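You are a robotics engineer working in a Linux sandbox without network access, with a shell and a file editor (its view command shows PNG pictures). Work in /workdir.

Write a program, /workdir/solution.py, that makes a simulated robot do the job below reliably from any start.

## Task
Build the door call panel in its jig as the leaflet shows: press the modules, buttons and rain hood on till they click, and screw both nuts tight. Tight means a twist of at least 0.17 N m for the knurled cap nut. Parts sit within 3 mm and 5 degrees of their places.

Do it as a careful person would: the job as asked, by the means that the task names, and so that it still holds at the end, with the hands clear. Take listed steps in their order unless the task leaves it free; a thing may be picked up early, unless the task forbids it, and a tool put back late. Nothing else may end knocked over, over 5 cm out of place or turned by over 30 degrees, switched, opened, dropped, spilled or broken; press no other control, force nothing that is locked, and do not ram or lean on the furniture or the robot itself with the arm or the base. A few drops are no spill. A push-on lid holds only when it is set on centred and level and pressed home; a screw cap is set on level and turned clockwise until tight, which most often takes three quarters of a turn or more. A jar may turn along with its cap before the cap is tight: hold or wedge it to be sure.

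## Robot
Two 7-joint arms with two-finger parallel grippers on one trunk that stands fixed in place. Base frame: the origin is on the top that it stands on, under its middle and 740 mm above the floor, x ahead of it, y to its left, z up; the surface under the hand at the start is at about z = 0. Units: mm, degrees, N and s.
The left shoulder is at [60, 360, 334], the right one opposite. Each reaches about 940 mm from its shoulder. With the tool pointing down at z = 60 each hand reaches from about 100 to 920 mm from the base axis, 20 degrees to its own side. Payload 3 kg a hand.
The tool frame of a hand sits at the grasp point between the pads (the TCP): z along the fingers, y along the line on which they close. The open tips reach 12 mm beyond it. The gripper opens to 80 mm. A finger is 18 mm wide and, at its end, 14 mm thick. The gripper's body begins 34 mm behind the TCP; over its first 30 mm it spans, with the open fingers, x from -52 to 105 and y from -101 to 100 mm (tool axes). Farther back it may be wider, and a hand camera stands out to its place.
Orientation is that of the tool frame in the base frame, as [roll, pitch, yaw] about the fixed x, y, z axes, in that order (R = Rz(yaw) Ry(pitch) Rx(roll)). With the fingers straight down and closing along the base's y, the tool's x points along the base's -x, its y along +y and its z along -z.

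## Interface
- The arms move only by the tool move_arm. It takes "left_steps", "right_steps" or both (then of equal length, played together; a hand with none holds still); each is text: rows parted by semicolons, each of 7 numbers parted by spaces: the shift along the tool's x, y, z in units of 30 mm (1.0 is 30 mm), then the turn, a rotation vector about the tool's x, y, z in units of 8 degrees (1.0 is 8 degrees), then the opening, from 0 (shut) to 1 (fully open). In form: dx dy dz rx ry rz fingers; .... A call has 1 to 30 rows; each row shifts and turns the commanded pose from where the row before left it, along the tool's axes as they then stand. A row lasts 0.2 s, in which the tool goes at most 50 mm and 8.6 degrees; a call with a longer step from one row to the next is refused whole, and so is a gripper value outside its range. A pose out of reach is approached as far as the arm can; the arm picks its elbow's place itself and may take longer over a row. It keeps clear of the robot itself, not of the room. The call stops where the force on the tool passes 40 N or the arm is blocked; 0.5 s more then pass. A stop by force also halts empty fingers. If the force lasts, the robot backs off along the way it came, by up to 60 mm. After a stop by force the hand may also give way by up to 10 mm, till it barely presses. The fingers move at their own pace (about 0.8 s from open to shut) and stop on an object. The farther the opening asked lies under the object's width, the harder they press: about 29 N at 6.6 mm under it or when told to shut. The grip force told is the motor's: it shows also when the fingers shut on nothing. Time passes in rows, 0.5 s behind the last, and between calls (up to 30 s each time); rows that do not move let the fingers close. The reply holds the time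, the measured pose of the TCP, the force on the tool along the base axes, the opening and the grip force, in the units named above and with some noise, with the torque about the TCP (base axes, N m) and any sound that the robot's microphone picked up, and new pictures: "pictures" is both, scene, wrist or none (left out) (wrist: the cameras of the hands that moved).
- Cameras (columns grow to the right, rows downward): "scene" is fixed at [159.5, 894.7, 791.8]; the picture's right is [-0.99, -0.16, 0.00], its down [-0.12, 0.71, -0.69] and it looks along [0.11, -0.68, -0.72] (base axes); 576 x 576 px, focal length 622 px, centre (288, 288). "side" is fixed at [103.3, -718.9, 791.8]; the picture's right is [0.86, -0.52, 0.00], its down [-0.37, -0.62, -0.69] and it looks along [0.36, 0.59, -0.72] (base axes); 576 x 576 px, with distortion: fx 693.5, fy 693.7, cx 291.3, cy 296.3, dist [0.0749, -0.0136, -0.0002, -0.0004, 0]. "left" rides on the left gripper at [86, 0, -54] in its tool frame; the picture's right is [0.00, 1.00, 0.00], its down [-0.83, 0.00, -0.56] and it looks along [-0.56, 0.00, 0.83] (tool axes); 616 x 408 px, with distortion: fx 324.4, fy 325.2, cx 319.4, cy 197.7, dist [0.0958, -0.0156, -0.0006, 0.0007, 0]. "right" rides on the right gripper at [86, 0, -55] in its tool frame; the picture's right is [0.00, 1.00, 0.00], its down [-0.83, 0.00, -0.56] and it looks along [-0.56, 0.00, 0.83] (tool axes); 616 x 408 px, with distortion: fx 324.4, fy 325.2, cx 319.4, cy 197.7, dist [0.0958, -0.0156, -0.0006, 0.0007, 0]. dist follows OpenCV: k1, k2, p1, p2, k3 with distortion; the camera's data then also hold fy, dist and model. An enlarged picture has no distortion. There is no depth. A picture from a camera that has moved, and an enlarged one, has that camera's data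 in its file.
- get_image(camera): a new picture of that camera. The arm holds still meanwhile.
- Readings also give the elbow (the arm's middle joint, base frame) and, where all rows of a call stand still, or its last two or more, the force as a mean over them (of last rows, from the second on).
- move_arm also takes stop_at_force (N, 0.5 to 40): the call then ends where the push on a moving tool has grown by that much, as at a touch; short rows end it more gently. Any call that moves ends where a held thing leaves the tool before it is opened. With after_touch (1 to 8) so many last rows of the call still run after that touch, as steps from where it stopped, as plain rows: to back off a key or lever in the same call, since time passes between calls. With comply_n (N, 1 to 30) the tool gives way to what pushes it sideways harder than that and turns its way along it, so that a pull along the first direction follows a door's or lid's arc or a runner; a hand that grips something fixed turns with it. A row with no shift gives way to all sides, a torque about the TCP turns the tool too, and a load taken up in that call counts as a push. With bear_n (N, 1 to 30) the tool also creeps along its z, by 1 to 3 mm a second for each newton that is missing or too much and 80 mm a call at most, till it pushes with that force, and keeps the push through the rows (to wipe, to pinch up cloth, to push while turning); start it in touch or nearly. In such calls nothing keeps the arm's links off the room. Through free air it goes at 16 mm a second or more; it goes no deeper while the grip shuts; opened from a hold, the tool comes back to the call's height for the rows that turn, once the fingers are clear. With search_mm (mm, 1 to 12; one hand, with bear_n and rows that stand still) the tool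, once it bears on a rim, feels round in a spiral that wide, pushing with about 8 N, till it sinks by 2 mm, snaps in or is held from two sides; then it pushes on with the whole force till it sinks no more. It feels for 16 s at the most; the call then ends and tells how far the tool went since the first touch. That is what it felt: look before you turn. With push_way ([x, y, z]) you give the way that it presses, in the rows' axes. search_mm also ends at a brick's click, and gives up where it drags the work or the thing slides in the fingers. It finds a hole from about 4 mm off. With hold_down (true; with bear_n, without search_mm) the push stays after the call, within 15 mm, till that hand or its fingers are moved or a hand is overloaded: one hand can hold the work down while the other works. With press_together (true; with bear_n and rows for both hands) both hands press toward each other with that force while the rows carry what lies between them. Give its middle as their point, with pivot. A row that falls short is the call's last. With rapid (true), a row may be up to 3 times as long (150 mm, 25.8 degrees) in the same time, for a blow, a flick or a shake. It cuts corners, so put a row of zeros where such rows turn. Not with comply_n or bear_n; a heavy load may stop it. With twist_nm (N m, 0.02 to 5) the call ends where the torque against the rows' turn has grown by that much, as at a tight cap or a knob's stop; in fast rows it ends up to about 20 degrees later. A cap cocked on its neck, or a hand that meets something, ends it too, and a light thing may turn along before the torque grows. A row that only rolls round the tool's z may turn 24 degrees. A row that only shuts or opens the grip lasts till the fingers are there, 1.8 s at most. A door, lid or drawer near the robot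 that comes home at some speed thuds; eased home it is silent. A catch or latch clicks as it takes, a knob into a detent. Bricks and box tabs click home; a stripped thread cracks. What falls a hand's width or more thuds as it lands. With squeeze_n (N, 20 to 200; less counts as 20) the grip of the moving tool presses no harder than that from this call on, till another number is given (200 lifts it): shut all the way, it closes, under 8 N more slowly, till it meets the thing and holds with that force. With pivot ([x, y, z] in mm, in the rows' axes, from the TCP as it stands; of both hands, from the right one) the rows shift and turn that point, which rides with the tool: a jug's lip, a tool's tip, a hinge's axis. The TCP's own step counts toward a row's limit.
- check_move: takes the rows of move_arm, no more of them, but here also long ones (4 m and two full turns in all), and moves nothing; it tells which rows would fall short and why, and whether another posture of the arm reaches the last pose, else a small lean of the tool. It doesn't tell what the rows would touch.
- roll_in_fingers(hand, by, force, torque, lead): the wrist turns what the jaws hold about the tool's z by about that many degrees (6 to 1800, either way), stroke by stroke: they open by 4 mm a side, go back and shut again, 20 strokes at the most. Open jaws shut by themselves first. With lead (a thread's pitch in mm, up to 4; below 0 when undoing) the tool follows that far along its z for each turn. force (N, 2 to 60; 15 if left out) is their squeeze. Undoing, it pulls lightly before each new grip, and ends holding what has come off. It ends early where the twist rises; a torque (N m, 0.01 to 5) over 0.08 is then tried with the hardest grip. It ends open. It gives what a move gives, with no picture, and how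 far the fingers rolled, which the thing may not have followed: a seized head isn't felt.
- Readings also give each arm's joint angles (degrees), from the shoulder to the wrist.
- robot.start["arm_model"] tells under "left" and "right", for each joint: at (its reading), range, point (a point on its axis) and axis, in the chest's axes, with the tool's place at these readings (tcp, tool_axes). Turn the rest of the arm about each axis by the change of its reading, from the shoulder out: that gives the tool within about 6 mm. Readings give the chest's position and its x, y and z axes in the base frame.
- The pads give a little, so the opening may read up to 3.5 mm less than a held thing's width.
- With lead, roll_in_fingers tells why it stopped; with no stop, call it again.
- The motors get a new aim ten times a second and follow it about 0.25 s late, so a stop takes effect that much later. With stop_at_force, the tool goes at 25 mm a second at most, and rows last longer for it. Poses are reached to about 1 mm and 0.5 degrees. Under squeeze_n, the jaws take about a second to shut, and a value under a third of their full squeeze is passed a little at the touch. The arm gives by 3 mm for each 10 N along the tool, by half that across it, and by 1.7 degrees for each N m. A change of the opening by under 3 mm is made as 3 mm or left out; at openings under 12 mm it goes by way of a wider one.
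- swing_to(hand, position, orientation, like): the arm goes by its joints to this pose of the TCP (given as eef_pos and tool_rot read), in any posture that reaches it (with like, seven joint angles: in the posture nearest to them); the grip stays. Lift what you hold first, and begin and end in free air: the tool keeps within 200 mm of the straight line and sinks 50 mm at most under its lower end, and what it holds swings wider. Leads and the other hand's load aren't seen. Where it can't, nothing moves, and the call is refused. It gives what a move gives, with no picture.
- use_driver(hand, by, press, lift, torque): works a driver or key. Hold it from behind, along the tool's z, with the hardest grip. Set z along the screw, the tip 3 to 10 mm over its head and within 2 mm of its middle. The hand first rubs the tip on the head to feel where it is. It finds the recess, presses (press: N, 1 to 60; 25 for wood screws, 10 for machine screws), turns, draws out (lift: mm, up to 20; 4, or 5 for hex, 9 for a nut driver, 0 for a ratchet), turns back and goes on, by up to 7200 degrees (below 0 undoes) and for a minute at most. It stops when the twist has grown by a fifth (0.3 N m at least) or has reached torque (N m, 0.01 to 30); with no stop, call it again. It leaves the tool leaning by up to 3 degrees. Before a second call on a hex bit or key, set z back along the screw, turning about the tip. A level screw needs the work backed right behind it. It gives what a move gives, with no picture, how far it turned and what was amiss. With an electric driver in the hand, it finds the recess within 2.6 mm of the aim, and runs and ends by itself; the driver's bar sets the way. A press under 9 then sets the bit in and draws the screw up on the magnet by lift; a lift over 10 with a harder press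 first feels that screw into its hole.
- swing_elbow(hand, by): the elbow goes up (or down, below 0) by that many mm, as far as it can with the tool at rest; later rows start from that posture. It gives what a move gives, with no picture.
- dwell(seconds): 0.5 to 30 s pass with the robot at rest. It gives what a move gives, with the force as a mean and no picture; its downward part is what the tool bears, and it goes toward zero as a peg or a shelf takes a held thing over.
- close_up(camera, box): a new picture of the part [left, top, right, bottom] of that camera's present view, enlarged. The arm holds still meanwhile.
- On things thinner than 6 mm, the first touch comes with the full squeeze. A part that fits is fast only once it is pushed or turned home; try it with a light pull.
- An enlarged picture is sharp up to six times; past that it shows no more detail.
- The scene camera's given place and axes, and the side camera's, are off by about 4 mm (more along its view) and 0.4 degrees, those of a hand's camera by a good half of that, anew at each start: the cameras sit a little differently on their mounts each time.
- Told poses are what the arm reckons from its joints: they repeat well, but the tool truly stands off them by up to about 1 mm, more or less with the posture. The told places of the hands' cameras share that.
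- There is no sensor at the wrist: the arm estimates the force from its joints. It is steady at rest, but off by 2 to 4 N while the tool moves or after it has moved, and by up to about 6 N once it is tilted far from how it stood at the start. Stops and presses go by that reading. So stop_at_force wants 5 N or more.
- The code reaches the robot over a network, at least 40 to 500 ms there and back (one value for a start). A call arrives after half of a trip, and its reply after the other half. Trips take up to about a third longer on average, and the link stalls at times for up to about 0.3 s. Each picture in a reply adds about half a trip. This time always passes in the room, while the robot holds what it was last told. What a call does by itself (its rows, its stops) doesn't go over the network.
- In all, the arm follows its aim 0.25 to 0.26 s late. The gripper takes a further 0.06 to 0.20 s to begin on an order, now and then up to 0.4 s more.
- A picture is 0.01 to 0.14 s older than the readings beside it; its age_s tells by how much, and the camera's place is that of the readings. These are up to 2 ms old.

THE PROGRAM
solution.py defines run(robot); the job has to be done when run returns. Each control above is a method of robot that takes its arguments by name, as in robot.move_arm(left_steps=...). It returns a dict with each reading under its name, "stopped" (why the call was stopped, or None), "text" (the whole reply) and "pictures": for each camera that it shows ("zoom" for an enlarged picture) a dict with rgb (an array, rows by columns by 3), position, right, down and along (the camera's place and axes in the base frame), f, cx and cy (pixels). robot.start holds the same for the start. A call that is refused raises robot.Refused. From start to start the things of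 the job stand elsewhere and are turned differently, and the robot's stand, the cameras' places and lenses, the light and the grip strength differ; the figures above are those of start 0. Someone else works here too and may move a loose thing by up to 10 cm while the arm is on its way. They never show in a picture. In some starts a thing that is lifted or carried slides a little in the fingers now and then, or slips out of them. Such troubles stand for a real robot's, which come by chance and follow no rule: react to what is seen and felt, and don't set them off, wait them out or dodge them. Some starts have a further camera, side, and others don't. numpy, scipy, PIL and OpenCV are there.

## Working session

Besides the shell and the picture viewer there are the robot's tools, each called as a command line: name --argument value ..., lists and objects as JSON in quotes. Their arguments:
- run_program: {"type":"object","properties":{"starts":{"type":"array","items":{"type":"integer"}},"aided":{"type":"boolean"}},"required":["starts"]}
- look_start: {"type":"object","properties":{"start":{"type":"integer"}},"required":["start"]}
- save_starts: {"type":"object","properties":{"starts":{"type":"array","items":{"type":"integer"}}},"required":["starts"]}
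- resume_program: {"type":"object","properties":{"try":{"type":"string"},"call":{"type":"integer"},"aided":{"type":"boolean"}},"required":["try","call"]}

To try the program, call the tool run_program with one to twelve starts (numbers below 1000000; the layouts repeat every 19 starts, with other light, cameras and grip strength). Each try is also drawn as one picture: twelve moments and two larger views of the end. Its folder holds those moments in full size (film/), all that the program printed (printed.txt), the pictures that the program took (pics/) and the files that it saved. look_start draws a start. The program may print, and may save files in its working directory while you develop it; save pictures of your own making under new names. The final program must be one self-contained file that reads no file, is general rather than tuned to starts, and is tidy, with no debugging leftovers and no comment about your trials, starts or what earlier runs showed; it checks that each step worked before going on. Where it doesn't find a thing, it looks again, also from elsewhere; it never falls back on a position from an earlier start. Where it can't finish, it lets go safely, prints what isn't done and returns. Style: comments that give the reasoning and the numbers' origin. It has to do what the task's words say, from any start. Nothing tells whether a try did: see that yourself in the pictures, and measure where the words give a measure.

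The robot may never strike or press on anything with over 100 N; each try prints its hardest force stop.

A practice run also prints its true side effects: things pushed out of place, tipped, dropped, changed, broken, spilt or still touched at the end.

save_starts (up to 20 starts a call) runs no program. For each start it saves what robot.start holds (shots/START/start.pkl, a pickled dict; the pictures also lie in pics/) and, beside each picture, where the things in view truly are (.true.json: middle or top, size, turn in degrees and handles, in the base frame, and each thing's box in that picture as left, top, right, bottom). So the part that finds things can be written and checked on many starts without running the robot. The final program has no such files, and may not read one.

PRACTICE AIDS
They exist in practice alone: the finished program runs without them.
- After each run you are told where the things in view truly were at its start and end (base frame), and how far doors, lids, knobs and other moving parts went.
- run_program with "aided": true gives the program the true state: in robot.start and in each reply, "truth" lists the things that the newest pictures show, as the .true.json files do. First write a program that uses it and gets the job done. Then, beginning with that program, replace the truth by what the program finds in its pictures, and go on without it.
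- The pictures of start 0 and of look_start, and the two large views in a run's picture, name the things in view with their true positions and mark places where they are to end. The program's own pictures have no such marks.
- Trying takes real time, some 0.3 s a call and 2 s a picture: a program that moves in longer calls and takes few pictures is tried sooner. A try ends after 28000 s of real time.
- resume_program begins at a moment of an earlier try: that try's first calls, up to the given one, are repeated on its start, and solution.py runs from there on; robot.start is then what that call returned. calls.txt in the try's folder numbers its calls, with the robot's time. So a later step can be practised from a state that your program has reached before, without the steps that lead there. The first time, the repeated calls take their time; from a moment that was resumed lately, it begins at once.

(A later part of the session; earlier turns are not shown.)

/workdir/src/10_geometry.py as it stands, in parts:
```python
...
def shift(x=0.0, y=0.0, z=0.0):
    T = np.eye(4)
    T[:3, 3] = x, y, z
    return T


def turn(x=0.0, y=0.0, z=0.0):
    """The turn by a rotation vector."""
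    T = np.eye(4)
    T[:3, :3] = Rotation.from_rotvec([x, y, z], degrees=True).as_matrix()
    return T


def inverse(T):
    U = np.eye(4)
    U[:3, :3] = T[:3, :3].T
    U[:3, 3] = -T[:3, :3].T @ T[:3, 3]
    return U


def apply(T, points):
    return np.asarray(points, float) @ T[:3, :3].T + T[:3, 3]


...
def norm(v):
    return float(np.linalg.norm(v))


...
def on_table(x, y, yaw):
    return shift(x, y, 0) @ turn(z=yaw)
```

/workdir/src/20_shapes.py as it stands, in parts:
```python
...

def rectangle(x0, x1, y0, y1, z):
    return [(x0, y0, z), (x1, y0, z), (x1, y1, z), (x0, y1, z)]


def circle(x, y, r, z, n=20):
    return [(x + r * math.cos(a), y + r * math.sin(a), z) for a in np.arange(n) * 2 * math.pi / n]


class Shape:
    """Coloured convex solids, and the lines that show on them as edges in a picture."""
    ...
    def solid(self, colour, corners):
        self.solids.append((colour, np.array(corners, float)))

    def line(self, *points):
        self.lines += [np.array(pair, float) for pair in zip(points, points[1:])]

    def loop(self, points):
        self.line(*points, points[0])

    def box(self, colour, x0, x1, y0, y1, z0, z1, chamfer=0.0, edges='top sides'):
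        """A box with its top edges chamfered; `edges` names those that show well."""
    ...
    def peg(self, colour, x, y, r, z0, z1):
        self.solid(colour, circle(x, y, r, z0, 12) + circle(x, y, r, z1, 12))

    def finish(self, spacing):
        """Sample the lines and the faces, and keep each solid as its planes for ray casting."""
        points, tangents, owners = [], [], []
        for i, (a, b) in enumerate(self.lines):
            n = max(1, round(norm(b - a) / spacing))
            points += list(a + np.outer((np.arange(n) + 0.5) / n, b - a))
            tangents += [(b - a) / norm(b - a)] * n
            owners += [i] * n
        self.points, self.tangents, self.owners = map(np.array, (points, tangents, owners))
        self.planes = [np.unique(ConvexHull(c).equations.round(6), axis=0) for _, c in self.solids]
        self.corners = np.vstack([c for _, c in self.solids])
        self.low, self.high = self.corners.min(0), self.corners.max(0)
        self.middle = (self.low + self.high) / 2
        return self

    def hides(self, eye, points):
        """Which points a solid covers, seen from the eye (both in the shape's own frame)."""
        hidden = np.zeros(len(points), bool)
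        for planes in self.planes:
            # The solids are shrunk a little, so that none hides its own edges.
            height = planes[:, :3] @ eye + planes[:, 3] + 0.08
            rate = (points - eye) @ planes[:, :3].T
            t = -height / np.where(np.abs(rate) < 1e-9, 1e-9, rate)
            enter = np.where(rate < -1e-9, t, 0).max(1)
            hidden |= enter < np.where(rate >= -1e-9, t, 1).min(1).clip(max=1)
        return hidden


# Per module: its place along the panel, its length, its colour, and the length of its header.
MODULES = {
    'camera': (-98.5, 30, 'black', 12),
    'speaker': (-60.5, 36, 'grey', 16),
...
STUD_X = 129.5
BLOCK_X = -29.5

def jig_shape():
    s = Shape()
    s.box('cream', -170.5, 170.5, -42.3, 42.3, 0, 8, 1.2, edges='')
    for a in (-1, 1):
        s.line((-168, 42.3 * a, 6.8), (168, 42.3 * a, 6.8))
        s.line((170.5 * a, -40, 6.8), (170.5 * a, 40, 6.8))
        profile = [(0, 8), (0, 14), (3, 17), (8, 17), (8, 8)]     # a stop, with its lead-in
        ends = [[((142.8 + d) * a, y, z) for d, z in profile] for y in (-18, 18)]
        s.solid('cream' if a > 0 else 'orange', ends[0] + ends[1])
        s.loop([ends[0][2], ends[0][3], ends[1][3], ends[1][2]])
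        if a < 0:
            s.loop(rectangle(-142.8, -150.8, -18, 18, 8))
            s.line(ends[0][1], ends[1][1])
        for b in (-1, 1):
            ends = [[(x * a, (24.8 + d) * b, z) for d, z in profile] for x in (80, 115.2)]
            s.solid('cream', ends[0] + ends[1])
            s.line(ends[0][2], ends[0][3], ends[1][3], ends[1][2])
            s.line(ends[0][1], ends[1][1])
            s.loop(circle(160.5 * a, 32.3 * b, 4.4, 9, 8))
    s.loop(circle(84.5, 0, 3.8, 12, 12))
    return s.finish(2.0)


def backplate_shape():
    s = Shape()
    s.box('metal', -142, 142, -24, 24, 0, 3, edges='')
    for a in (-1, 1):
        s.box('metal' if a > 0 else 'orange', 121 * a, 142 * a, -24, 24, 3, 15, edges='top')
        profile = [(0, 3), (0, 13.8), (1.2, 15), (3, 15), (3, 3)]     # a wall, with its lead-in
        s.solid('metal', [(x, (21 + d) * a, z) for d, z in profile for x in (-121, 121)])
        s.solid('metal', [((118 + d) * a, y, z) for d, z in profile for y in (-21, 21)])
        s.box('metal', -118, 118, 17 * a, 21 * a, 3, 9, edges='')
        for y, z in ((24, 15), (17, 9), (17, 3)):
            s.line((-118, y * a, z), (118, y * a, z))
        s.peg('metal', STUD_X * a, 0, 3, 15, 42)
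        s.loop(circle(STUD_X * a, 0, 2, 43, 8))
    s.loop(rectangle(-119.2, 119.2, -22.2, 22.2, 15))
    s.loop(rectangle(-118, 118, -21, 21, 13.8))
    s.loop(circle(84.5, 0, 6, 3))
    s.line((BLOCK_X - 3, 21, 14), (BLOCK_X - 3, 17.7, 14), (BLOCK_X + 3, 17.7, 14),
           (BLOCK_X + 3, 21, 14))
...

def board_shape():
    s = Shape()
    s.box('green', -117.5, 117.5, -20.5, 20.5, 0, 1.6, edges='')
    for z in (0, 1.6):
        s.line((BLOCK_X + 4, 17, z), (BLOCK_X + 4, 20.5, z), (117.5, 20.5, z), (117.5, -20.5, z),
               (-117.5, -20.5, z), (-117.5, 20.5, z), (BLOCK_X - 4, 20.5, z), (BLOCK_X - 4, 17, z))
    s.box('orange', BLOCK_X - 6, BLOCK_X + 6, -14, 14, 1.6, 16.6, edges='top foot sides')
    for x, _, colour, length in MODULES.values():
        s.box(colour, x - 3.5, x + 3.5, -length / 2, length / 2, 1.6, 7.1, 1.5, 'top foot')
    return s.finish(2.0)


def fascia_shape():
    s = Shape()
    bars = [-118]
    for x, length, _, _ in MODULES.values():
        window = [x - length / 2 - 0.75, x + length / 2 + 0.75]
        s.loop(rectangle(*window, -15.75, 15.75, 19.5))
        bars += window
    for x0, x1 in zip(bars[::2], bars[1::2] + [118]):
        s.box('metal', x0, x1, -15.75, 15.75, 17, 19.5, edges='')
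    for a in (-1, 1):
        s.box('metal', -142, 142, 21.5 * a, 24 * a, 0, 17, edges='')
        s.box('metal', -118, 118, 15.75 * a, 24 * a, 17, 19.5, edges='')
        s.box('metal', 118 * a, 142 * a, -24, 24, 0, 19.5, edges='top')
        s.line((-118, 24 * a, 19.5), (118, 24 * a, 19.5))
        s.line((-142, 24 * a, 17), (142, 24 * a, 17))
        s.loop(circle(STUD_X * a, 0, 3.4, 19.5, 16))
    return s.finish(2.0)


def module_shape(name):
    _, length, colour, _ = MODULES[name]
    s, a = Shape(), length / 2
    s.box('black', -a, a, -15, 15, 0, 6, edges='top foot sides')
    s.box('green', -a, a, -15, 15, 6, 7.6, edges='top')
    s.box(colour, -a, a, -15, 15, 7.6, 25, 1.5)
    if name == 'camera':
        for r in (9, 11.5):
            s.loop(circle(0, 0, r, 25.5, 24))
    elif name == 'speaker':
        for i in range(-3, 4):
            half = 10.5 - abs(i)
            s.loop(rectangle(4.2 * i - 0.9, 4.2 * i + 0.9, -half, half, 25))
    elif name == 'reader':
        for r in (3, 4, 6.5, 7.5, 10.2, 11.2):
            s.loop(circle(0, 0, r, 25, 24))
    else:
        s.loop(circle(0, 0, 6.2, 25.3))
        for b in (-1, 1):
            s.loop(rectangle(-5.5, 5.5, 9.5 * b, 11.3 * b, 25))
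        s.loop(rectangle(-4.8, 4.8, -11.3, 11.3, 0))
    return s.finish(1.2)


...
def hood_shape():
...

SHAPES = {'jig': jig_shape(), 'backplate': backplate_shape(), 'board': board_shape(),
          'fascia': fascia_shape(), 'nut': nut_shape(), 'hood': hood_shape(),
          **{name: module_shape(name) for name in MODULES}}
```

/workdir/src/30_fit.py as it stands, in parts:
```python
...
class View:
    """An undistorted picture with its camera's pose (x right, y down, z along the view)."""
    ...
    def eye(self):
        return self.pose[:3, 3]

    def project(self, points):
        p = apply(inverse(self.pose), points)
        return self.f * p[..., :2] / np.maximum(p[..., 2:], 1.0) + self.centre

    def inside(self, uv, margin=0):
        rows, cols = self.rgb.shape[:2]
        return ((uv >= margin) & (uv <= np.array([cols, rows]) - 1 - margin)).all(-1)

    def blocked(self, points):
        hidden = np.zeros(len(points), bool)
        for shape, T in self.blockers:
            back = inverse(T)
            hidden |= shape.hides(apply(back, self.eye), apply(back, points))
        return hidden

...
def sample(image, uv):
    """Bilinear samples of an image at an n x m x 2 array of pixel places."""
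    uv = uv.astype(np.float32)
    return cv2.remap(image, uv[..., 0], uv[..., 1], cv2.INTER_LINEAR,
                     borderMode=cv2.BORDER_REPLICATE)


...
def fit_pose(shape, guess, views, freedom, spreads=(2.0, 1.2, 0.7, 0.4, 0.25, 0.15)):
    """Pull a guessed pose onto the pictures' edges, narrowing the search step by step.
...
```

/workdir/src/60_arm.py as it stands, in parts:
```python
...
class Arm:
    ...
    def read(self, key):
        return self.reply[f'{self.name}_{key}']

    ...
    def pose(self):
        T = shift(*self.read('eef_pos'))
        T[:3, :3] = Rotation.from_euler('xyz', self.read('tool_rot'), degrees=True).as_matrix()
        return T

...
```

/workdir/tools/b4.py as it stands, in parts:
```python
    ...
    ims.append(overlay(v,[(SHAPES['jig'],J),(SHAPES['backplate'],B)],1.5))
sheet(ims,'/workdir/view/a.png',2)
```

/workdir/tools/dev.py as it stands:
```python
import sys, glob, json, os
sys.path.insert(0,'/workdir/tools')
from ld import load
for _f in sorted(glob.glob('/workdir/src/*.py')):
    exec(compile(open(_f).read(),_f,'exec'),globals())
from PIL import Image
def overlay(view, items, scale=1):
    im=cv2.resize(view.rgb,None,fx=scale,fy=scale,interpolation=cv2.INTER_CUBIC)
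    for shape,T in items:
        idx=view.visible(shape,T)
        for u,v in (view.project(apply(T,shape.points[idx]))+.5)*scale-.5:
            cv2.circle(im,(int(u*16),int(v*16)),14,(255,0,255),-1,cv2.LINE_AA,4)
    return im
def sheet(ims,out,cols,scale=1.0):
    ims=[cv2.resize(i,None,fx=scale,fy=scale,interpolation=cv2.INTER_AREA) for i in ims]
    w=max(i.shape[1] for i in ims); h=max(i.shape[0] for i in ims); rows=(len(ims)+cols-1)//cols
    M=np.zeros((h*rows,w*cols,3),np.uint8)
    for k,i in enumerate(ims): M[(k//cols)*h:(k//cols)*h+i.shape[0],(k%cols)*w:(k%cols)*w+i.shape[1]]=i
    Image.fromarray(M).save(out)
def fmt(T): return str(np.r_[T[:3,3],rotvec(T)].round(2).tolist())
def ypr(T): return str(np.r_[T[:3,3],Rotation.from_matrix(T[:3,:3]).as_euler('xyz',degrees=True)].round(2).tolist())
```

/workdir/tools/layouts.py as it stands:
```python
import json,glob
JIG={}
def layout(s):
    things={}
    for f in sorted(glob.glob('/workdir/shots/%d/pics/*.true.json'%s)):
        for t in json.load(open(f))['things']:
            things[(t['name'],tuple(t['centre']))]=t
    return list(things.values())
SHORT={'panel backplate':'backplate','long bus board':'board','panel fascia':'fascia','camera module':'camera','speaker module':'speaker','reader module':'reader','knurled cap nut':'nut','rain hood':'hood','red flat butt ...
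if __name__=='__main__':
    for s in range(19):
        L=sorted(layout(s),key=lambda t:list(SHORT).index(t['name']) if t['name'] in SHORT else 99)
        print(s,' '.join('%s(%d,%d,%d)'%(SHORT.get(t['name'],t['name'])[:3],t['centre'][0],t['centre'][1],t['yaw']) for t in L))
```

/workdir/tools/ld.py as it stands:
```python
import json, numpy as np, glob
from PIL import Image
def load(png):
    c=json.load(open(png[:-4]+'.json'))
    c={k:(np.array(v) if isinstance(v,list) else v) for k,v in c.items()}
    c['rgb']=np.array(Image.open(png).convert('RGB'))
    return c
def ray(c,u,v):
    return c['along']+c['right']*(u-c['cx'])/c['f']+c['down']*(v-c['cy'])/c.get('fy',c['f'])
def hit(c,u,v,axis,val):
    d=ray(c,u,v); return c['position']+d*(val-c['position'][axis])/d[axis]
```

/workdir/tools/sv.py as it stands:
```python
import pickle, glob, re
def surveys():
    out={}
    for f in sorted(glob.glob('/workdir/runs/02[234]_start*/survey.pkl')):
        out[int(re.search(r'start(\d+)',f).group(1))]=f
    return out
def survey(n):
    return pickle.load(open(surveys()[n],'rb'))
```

```bash
cd /workdir && python3 - <<'EOF'
p='src/20_shapes.py'; s=open(p).read()
a=s.index('    def finish(self, spacing):'); b=s.index('    def hides(self, eye, points):')
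s=s[:a]+'''    def finish(self, spacing):
        """Sample the lines and the faces, and keep each solid as its planes for ray casting."""
        points, tangents, owners = [], [], []
        for i, (a, b) in enumerate(self.lines):
            n = max(1, round(norm(b - a) / spacing))
            points += list(a + np.outer((np.arange(n) + 0.5) / n, b - a))
            tangents += [(b - a) / norm(b - a)] * n
            owners += [i] * n
        self.points, self.tangents, self.owners = map(np.array, (points, tangents, owners))
        hulls = [ConvexHull(corners) for _, corners in self.solids]
        self.planes = [np.unique(hull.equations.round(6), axis=0) for hull in hulls]
        self.corners = np.vstack([corners for _, corners in self.solids])
        self.low, self.high = self.corners.min(0), self.corners.max(0)
        self.middle = (self.low + self.high) / 2

        rng, rows = np.random.default_rng(0), []
        for (paint, corners), hull in zip(self.solids, hulls):
            faces = corners[hull.simplices]
            areas = np.linalg.norm(np.cross(*(faces[:, 1:] - faces[:, :1]).swapaxes(0, 1)), axis=1) / 2
            i = np.searchsorted(areas.cumsum(), np.arange(0, hull.area - 1e-6, 3 * spacing ** 2))
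            spots = (rng.dirichlet([1, 1, 1], len(i))[..., None] * faces[i]).sum(1)
            rows.append(np.c_[spots, hull.equations[i, :3], [list(PAINTS).index(paint)] * len(i)])
        rows = rng.permutation(np.vstack(rows))      # so that any first few are a fair sample
        for planes in self.planes:
            outside = rows[:, :3] + 0.2 * rows[:, 3:6]
            rows = rows[(outside @ planes[:, :3].T + planes[:, 3]).max(1) > 0]
        self.skin, self.normals, self.paints = rows[:, :3], rows[:, 3:6], rows[:, 6].astype(int)
        self.bulk = np.vstack([self.skin, self.corners, self.points])
        return self

'''+s[b:]
s=s.replace('''def rectangle(x0''','''PAINTS = {k: 0 for k in 'mat cream orange metal steel pcb black grey white red yellow green blue brass paper'.split()}


def rectangle(x0''',1)
a=s.index('def jig_shape'); b=s.index('def board_shape')
s=s[:a]+'''def jig_shape():
    s = Shape()
    s.box('cream', -170.5, 170.5, -42.3, 42.3, 0, 10, 1.2, edges='')
    for a in (-1, 1):
        s.line((-168, 42.3 * a, 8.4), (168, 42.3 * a, 8.4))
        s.line((170.5 * a, -40, 8.4), (170.5 * a, 40, 8.4))
        profile = [(0, 10), (0, 15), (3, 18), (8, 18), (8, 10)]     # a stop, with its lead-in
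        ends = [[((142.8 + d) * a, y, z) for d, z in profile] for y in (-18, 18)]
        s.solid('cream' if a > 0 else 'orange', ends[0] + ends[1])
        s.loop([ends[0][2], ends[0][3], ends[1][3], ends[1][2]])
        if a < 0:
            s.loop(rectangle(-142.8, -150.8, -18, 18, 10))
            s.line(ends[0][1], ends[1][1])
        for b in (-1, 1):
            ends = [[(x * a, (24.8 + d) * b, z) for d, z in profile] for x in (80, 115.2)]
            s.solid('cream', ends[0] + ends[1])
            s.line(ends[0][2], ends[0][3], ends[1][3], ends[1][2])
            s.line(ends[0][1], ends[1][1])
            s.loop(circle(160.5 * a, 32.3 * b, 4.4, 10.5, 8))
    s.loop(circle(84.5, 0, 3.8, 13.5, 12))
    return s.finish(2.0)


def backplate_shape():
    s = Shape()
    s.box('metal', -142, 142, -24, 24, 0, 4, edges='')
    for a in (-1, 1):
        s.box('metal' if a > 0 else 'orange', 121 * a, 142 * a, -24, 24, 4, 16, edges='top')
        profile = [(0, 4), (0, 14.8), (1.2, 16), (3, 16), (3, 4)]     # a wall, with its lead-in
        s.solid('metal', [(x, (21 + d) * a, z) for d, z in profile for x in (-121, 121)])
        s.solid('metal', [((118 + d) * a, y, z) for d, z in profile for y in (-21, 21)])
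        s.box('metal', -118, 118, 17 * a, 21 * a, 4, 10, edges='')
        for y, z in ((24, 16), (17, 10), (17, 4)):
            s.line((-118, y * a, z), (118, y * a, z))
        s.peg('metal', STUD_X * a, 0, 3, 16, 43)
        s.loop(circle(STUD_X * a, 0, 2, 43, 8))
    s.loop(rectangle(-119.2, 119.2, -22.2, 22.2, 16))
    s.loop(rectangle(-118, 118, -21, 21, 14.8))
    s.loop(circle(84.5, 0, 6, 4))
    s.line((BLOCK_X - 3, 21, 15), (BLOCK_X - 3, 17.7, 15), (BLOCK_X + 3, 17.7, 15),
           (BLOCK_X + 3, 21, 15))
    return s.finish(2.0)


'''+s[b:]
s=s.replace("s.box('green', -117.5","s.box('pcb', -117.5").replace("s.box('green', -a, a","s.box('pcb', -a, a").replace("circle(STUD_X * a, 0, 3.4,","circle(STUD_X * a, 0, 3.6,")
a=s.index('def fascia_shape'); b=s.index('def module_shape')
s=s[:a]+s[a:b].replace("'metal'","'steel'")+s[b:]
s=s.replace('''SHAPES = {''','''def leaflet_shape():
    """A sheet that leans back at 60 degrees on its base plate; it faces -y."""
    s = Shape()
    ends = [[(x, 56.5, 265), (x, -96.5, 1), (x, 96.5, 1)] for x in (-210, 210)]
    s.solid('paper', ends[0] + ends[1])
    s.line(*ends[0])
    s.line(*ends[1])
    s.line(ends[0][1], ends[1][1])
    return s.finish(6.0)


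def fingers_shape(gap):
    """The two fingers in the tool frame, with the straight edges of their black pads."""
    s = Shape()
    for side in (-1, 1):
        def at(x, y, z):
            return x, side * (gap / 2 + y), z
        s.solid('black', [at(x, y, z) for x in (-7.6, 9) for y in (0, 14.3) for z in (-6, 9.5)])
        s.solid('white', [at(x, y, z) for x in (-10, 10) for y, z in (
            (8.5, -6.1), (16, -6.1), (16, -34), (27, -34))])
        s.line(at(9, 9.45, 8), at(9, 9.45, -4.5))
        s.line(at(9, 14.3, 8), at(9, 14.3, -4.5))
        s.line(at(9, 1.5, 9.5), at(9, 13.5, 9.5))
        s.line(at(-7.6, 1.5, -6), at(-7.6, 7, -6))
        s.line(at(-5, 8, -6), at(7, 8, -6))
    return s.finish(1.0)


SHAPES = {''').replace("'hood': hood_shape(),","'hood': hood_shape(),\n          'leaflet': leaflet_shape(),")
open(p,'w').write(s)
EOF
cat > tools/truthfit.py <<'EOF'
from dev import *
from sv import *
from layouts import layout, SHORT
np.set_printoptions(precision=2,suppress=True,linewidth=170)
JIGY={**{k:250 for k in (4,5,8,11,14,16,17)},**{k:200 for k in (7,10,12,13,15)},1:150,6:150,9:150,0:100,2:50,18:50,3:-50}
def true_poses(n):
    out=[('jig',on_table(205 if n%19 in (13,15) else 255,JIGY[n%19],-90))]
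    for t in layout(n%19):
        name=SHORT.get(t['name'])
        if name not in SHAPES: continue
        T=on_table(*t['centre'][:2],t['yaw'])
        if name in ('red','yellow','green','blue'): T=T@shift(0,0,9)@turn(y=90)@shift(0,0,-13)
        out.append((name,T))
    return out
EOF
cat > /tmp/a.py <<'EOF'
import sys; sys.path.insert(0,'/workdir/tools')
from truthfit import *
import time
for k,s in SHAPES.items(): print(k,len(s.points),len(s.skin),end='; ')
# colour samples relative to the mat
S=[]
for n in surveys():
    d=survey(n); tp=true_poses(n)
    for p in d['views']:
        v0=View(p); rgb=v0.rgb.reshape(-1,3).astype(float)
        m=(rgb[:,2]>1.35*rgb[:,0])&(rgb[:,0]>0.25*rgb[:,2]); mat=np.median(rgb[m],0)
        for q in [p]+p['zooms']:
            v=View(q); v.blockers=[(fingers_shape(80),q['tool'])] if q is p else []
            for name,T in tp:
                s=SHAPES[name]; small=np.ptp(s.corners,axis=0).max()<70
                if small==(q is p): continue
                if not v.inside(v.project(apply(T,s.middle)),20): continue
                T1,sup=fit_pose(s,T,[v],[3,3,.3,.05,.05,2],(3,2,1.5,1,.5))
                P=apply(T1,s.skin); N=s.normals@T1[:3,:3].T; e=v.eye-P; c=(N*e).sum(1)/np.linalg.norm(e,axis=1)
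                ok=(c>.3)&v.inside(v.project(P),2)&~v.blocked(P)&~s.hides(apply(inverse(T1),v.eye),s.skin)
                idx=np.flatnonzero(ok)[:300]
                if not len(idx): continue
                col=sample(cv2.GaussianBlur(v.rgb,(0,0),.8),v.project(P[idx])[None])[0]
                S+=[np.r_[n,list(SHAPES).index(name),s.paints[i],N[i,2],cc,mat] for i,cc in zip(idx,col)]
        # mat samples
        uv=np.random.default_rng(0).uniform([0,0],[616,290],(1500,2)); col=sample(cv2.GaussianBlur(v0.rgb,(0,0),.8),uv[None])[0].astype(float)
        r=np.c_[(uv-v0.centre)/v0.f,np.ones(len(uv))]@v0.pose[:3,:3].T; g=v0.eye-r*v0.eye[2]/r[:,2:]
        ok=(g[:,0]>200)&(g[:,0]<620)&(g[:,1]>-620)&(g[:,1]<800)
        for name,T in tp: ok&=~SHAPES[name].hides(apply(inverse(T),v0.eye),apply(inverse(T),g+[0,0,-.5]))
        S+=[np.r_[n,-1,0,1,cc,mat] for cc in col[ok]]
S=np.array(S); np.save('/tmp/colours.npy',S); print(S.shape)
print(np.unique(S[:,7:10],axis=0)[::6])
EOF
python3 /tmp/a.py
```

```text
jig 794 5769; backplate 1447 3768; board 1168 1898; fascia 1112 3506; nut 180 391; hood 680 1787; leaflet 236 3448; camera 680 1086; speaker 844 1235; red 598 785; yellow 598 785; green 598 785; blue 598 785; reader 858 1338; (145286, 10)
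[[ 44.  66.  88.]
 [ 53.  79. 106.]
 [ 57.  90. 119.]
 [ 60.  84. 109.]
 [ 63.  96. 124.]
 [ 66.  99. 125.]
 [ 68. 106. 140.]
 [ 70. 105. 135.]
 [ 73. 105. 134.]
 [ 75. 113. 154.]
 [ 78. 113. 144.]
 [ 79. 120. 151.]
 [ 84. 120. 153.]]
```

```bash
cd /workdir && cat > /tmp/a.py <<'EOF'
import sys; sys.path.insert(0,'/workdir/tools')
from truthfit import *
S=np.load('/tmp/colours.npy')
REF=np.array([68,102,133.])
C=S[:,4:7]*REF/S[:,7:10]
names=list(PAINTS)
tiles=[]
for i,nm in enumerate(names):
    c=C[S[:,2]==i]; top=C[(S[:,2]==i)&(S[:,3]>.9)]
    if not len(top): top=c
    print(nm,len(c),'top median',np.median(top,0).round(),'lum pct',np.percentile(c.mean(1),[2,10,50,90,98]).round())
    # two scatter plots: (b-r, lum), (b-r, g-(r+b)/2)
    t=np.zeros((360,260,3),np.uint8)+30
    for cc in c[np.random.permutation(len(c))[:2500]]:
        x=int(130+(cc[2]-cc[0])*.55); col=tuple(int(min(255,60+k)) for k in cc)
        cv2.circle(t,(x,int(220-cc.mean()*.8)),1,col,-1); cv2.circle(t,(x,int(300-(cc[1]-(cc[0]+cc[2])/2)*.7)),1,col,-1)
    cv2.line(t,(130,0),(130,360),(90,90,90)); cv2.line(t,(0,300),(260,300),(90,90,90)); cv2.line(t,(0,220),(260,220),(90,90,90))
    cv2.putText(t,nm,(3,14),0,.5,(255,255,255)); t[:,0]=255; t[0]=255
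    tiles.append(t)
sheet(tiles,'view/a.png',5)
EOF
python3 /tmp/a.py
```

```text
mat 40939 top median [ 67. 100. 130.] lum pct [ 46.  75.  99. 113. 145.]
cream 14835 top median [186. 179. 157.] lum pct [104. 137. 173. 187. 195.]
orange 1071 top median [177.  95.  53.] lum pct [ 43.  68. 106. 121. 135.]
metal 12495 top median [110. 111. 110.] lum pct [ 55.  80. 108. 130. 144.]
steel 13800 top median [ 94. 100. 110.] lum pct [ 54.  74. 100. 115. 127.]
pcb 7105 top median [42. 72. 47.] lum pct [ 29.  38.  54.  92. 139.]
black 14643 top median [53. 53. 52.] lum pct [ 10.  19.  40.  80. 206.]
grey 5924 top median [111. 112. 113.] lum pct [ 39.  57. 109. 127. 150.]
white 6510 top median [191. 188. 182.] lum pct [ 78. 110. 181. 206. 215.]
red 3505 top median [163.  50.  49.] lum pct [ 34.  57.  85. 125. 130.]
yellow 2951 top median [194. 156.  45.] lum pct [ 39.  80. 125. 153. 160.]
green 3450 top median [ 65. 115.  74.] lum pct [ 28.  46.  79. 108. 127.]
blue 4146 top median [ 49.  79. 145.] lum pct [ 30.  45.  85. 113. 125.]
brass 5212 top median [125.  95.  30.] lum pct [ 26.  37.  65. 204. 245.]
paper 8700 top median [171. 166. 155.] lum pct [ 63.  96. 164. 186. 195.]
```

View /workdir/view/a.png

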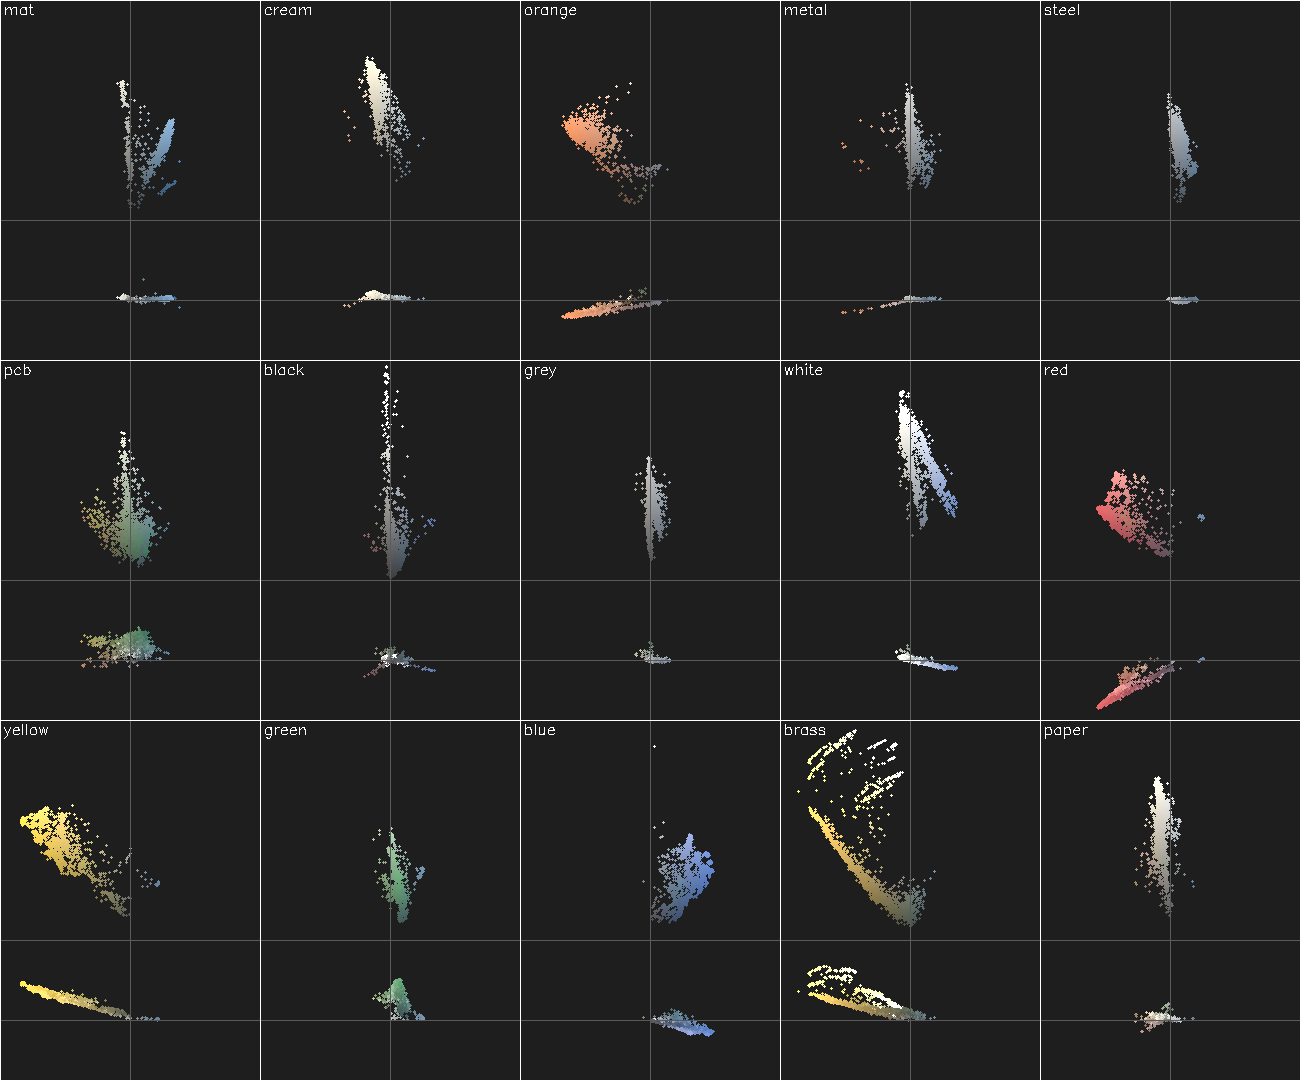

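```bash
cd /workdir && python3 - <<'EOF'
p='src/20_shapes.py'; s=open(p).read()
a=s.index('PAINTS = '); b=s.index('def rectangle(x0')
s=s[:a]+'''# How each paint looks from above, once a picture is balanced so that the mat looks as given.
PAINTS = {
    'mat': (68, 102, 133), 'cream': (186, 179, 157), 'paper': (178, 173, 162),
    'white': (193, 190, 184), 'grey': (113, 113, 113), 'steel': (94, 100, 110),
    'black': (36, 36, 36), 'orange': (185, 95, 45), 'pcb': (25, 70, 38), 'brass': (150, 112, 22),
    'red': (160, 32, 32), 'yellow': (194, 155, 30), 'green': (35, 105, 52), 'blue': (30, 68, 142),
}


'''+s[b:]
s=s.replace("'metal'","'grey'")
open(p,'w').write(s)
EOF
cat > src/25_colour.py <<'EOF'


# ---------------------------------------------------------------------------------------------
# Colours
# ---------------------------------------------------------------------------------------------

LEVEL = 4      # grey levels per cell of the colour table


def colour_table():
    """Per colour cell and paint: 1 if no paint explains the colour better, down to 0.

    Each paint is drawn many times as a picture may show it: shaded, under glare, and tinted.
    """
    rng, n, cells = np.random.default_rng(0), 60000, 256 // LEVEL
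    densities = []
    for name, colour in PAINTS.items():
        shade = np.where(rng.random(n) < 0.6, rng.normal(1, 0.12, n), rng.uniform(0.3, 1.1, n))
        glare = rng.exponential(12 if name == 'mat' else 35, n)
        if name == 'brass':      # a metal mirrors the lamp in its own colour
            shade, glare = rng.uniform(0.2, 1.8, n), glare / 2
        rgb = np.hypot(np.outer(shade, colour), glare[:, None]) * rng.normal(1, 0.025, (n, 3))
        counts = np.histogramdd(rgb.clip(0, 255), cells, [(0, 256)] * 3)[0]
        densities.append(ndimage.gaussian_filter(counts / n, 3 / LEVEL))
    densities = np.stack(densities, -1).astype(np.float32)
    return np.sqrt(densities / (densities.max(-1, keepdims=True) + 2e-5))


COLOUR_TABLE = colour_table()


def mat_colour(rgb):
    """The usual colour of the mat in a picture; the wall is of a much deeper blue."""
    pixels = cv2.blur(rgb, (5, 5)).reshape(-1, 3)
    redness = pixels[:, 0] / (pixels[:, 2] + 1.0)
    return np.median(pixels[(redness > 0.25) & (redness < 0.74)], axis=0)


def paint_maps(rgb, mat):
    """Rows x columns x paints: how well each pixel fits each paint."""
    balanced = cv2.GaussianBlur(rgb.astype(np.float32), (0, 0), 0.8) * (PAINTS['mat'] / mat)
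    return COLOUR_TABLE[tuple((balanced.clip(0, 255) // LEVEL).astype(int).transpose(2, 0, 1))]
EOF
cat > /tmp/a.py <<'EOF'
import sys,time; sys.path.insert(0,'/workdir/tools')
t=time.time()
from truthfit import *
print(time.time()-t)
ims=[]
pal=np.array(list(PAINTS.values()),np.uint8); pal[0]=(0,0,0); pal[6]=(150,0,150); pal[5]=(0,200,200)
for n,i in ((1009,0),(1016,3),(1012,1),(1021,3),(1008,2),(1017,0)):
    p=survey(n)['views'][i]
    M=paint_maps(p['rgb'],mat_colour(p['rgb']))
    im=pal[M.argmax(-1)]; im[M[...,0]>.5]=0; im[M.max(-1)<.3]=(255,150,200)
    ims+=[p['rgb'],im]
sheet(ims,'view/a.png',4,.62)
EOF
python3 /tmp/a.py
```

```text
0.6201982498168945
```

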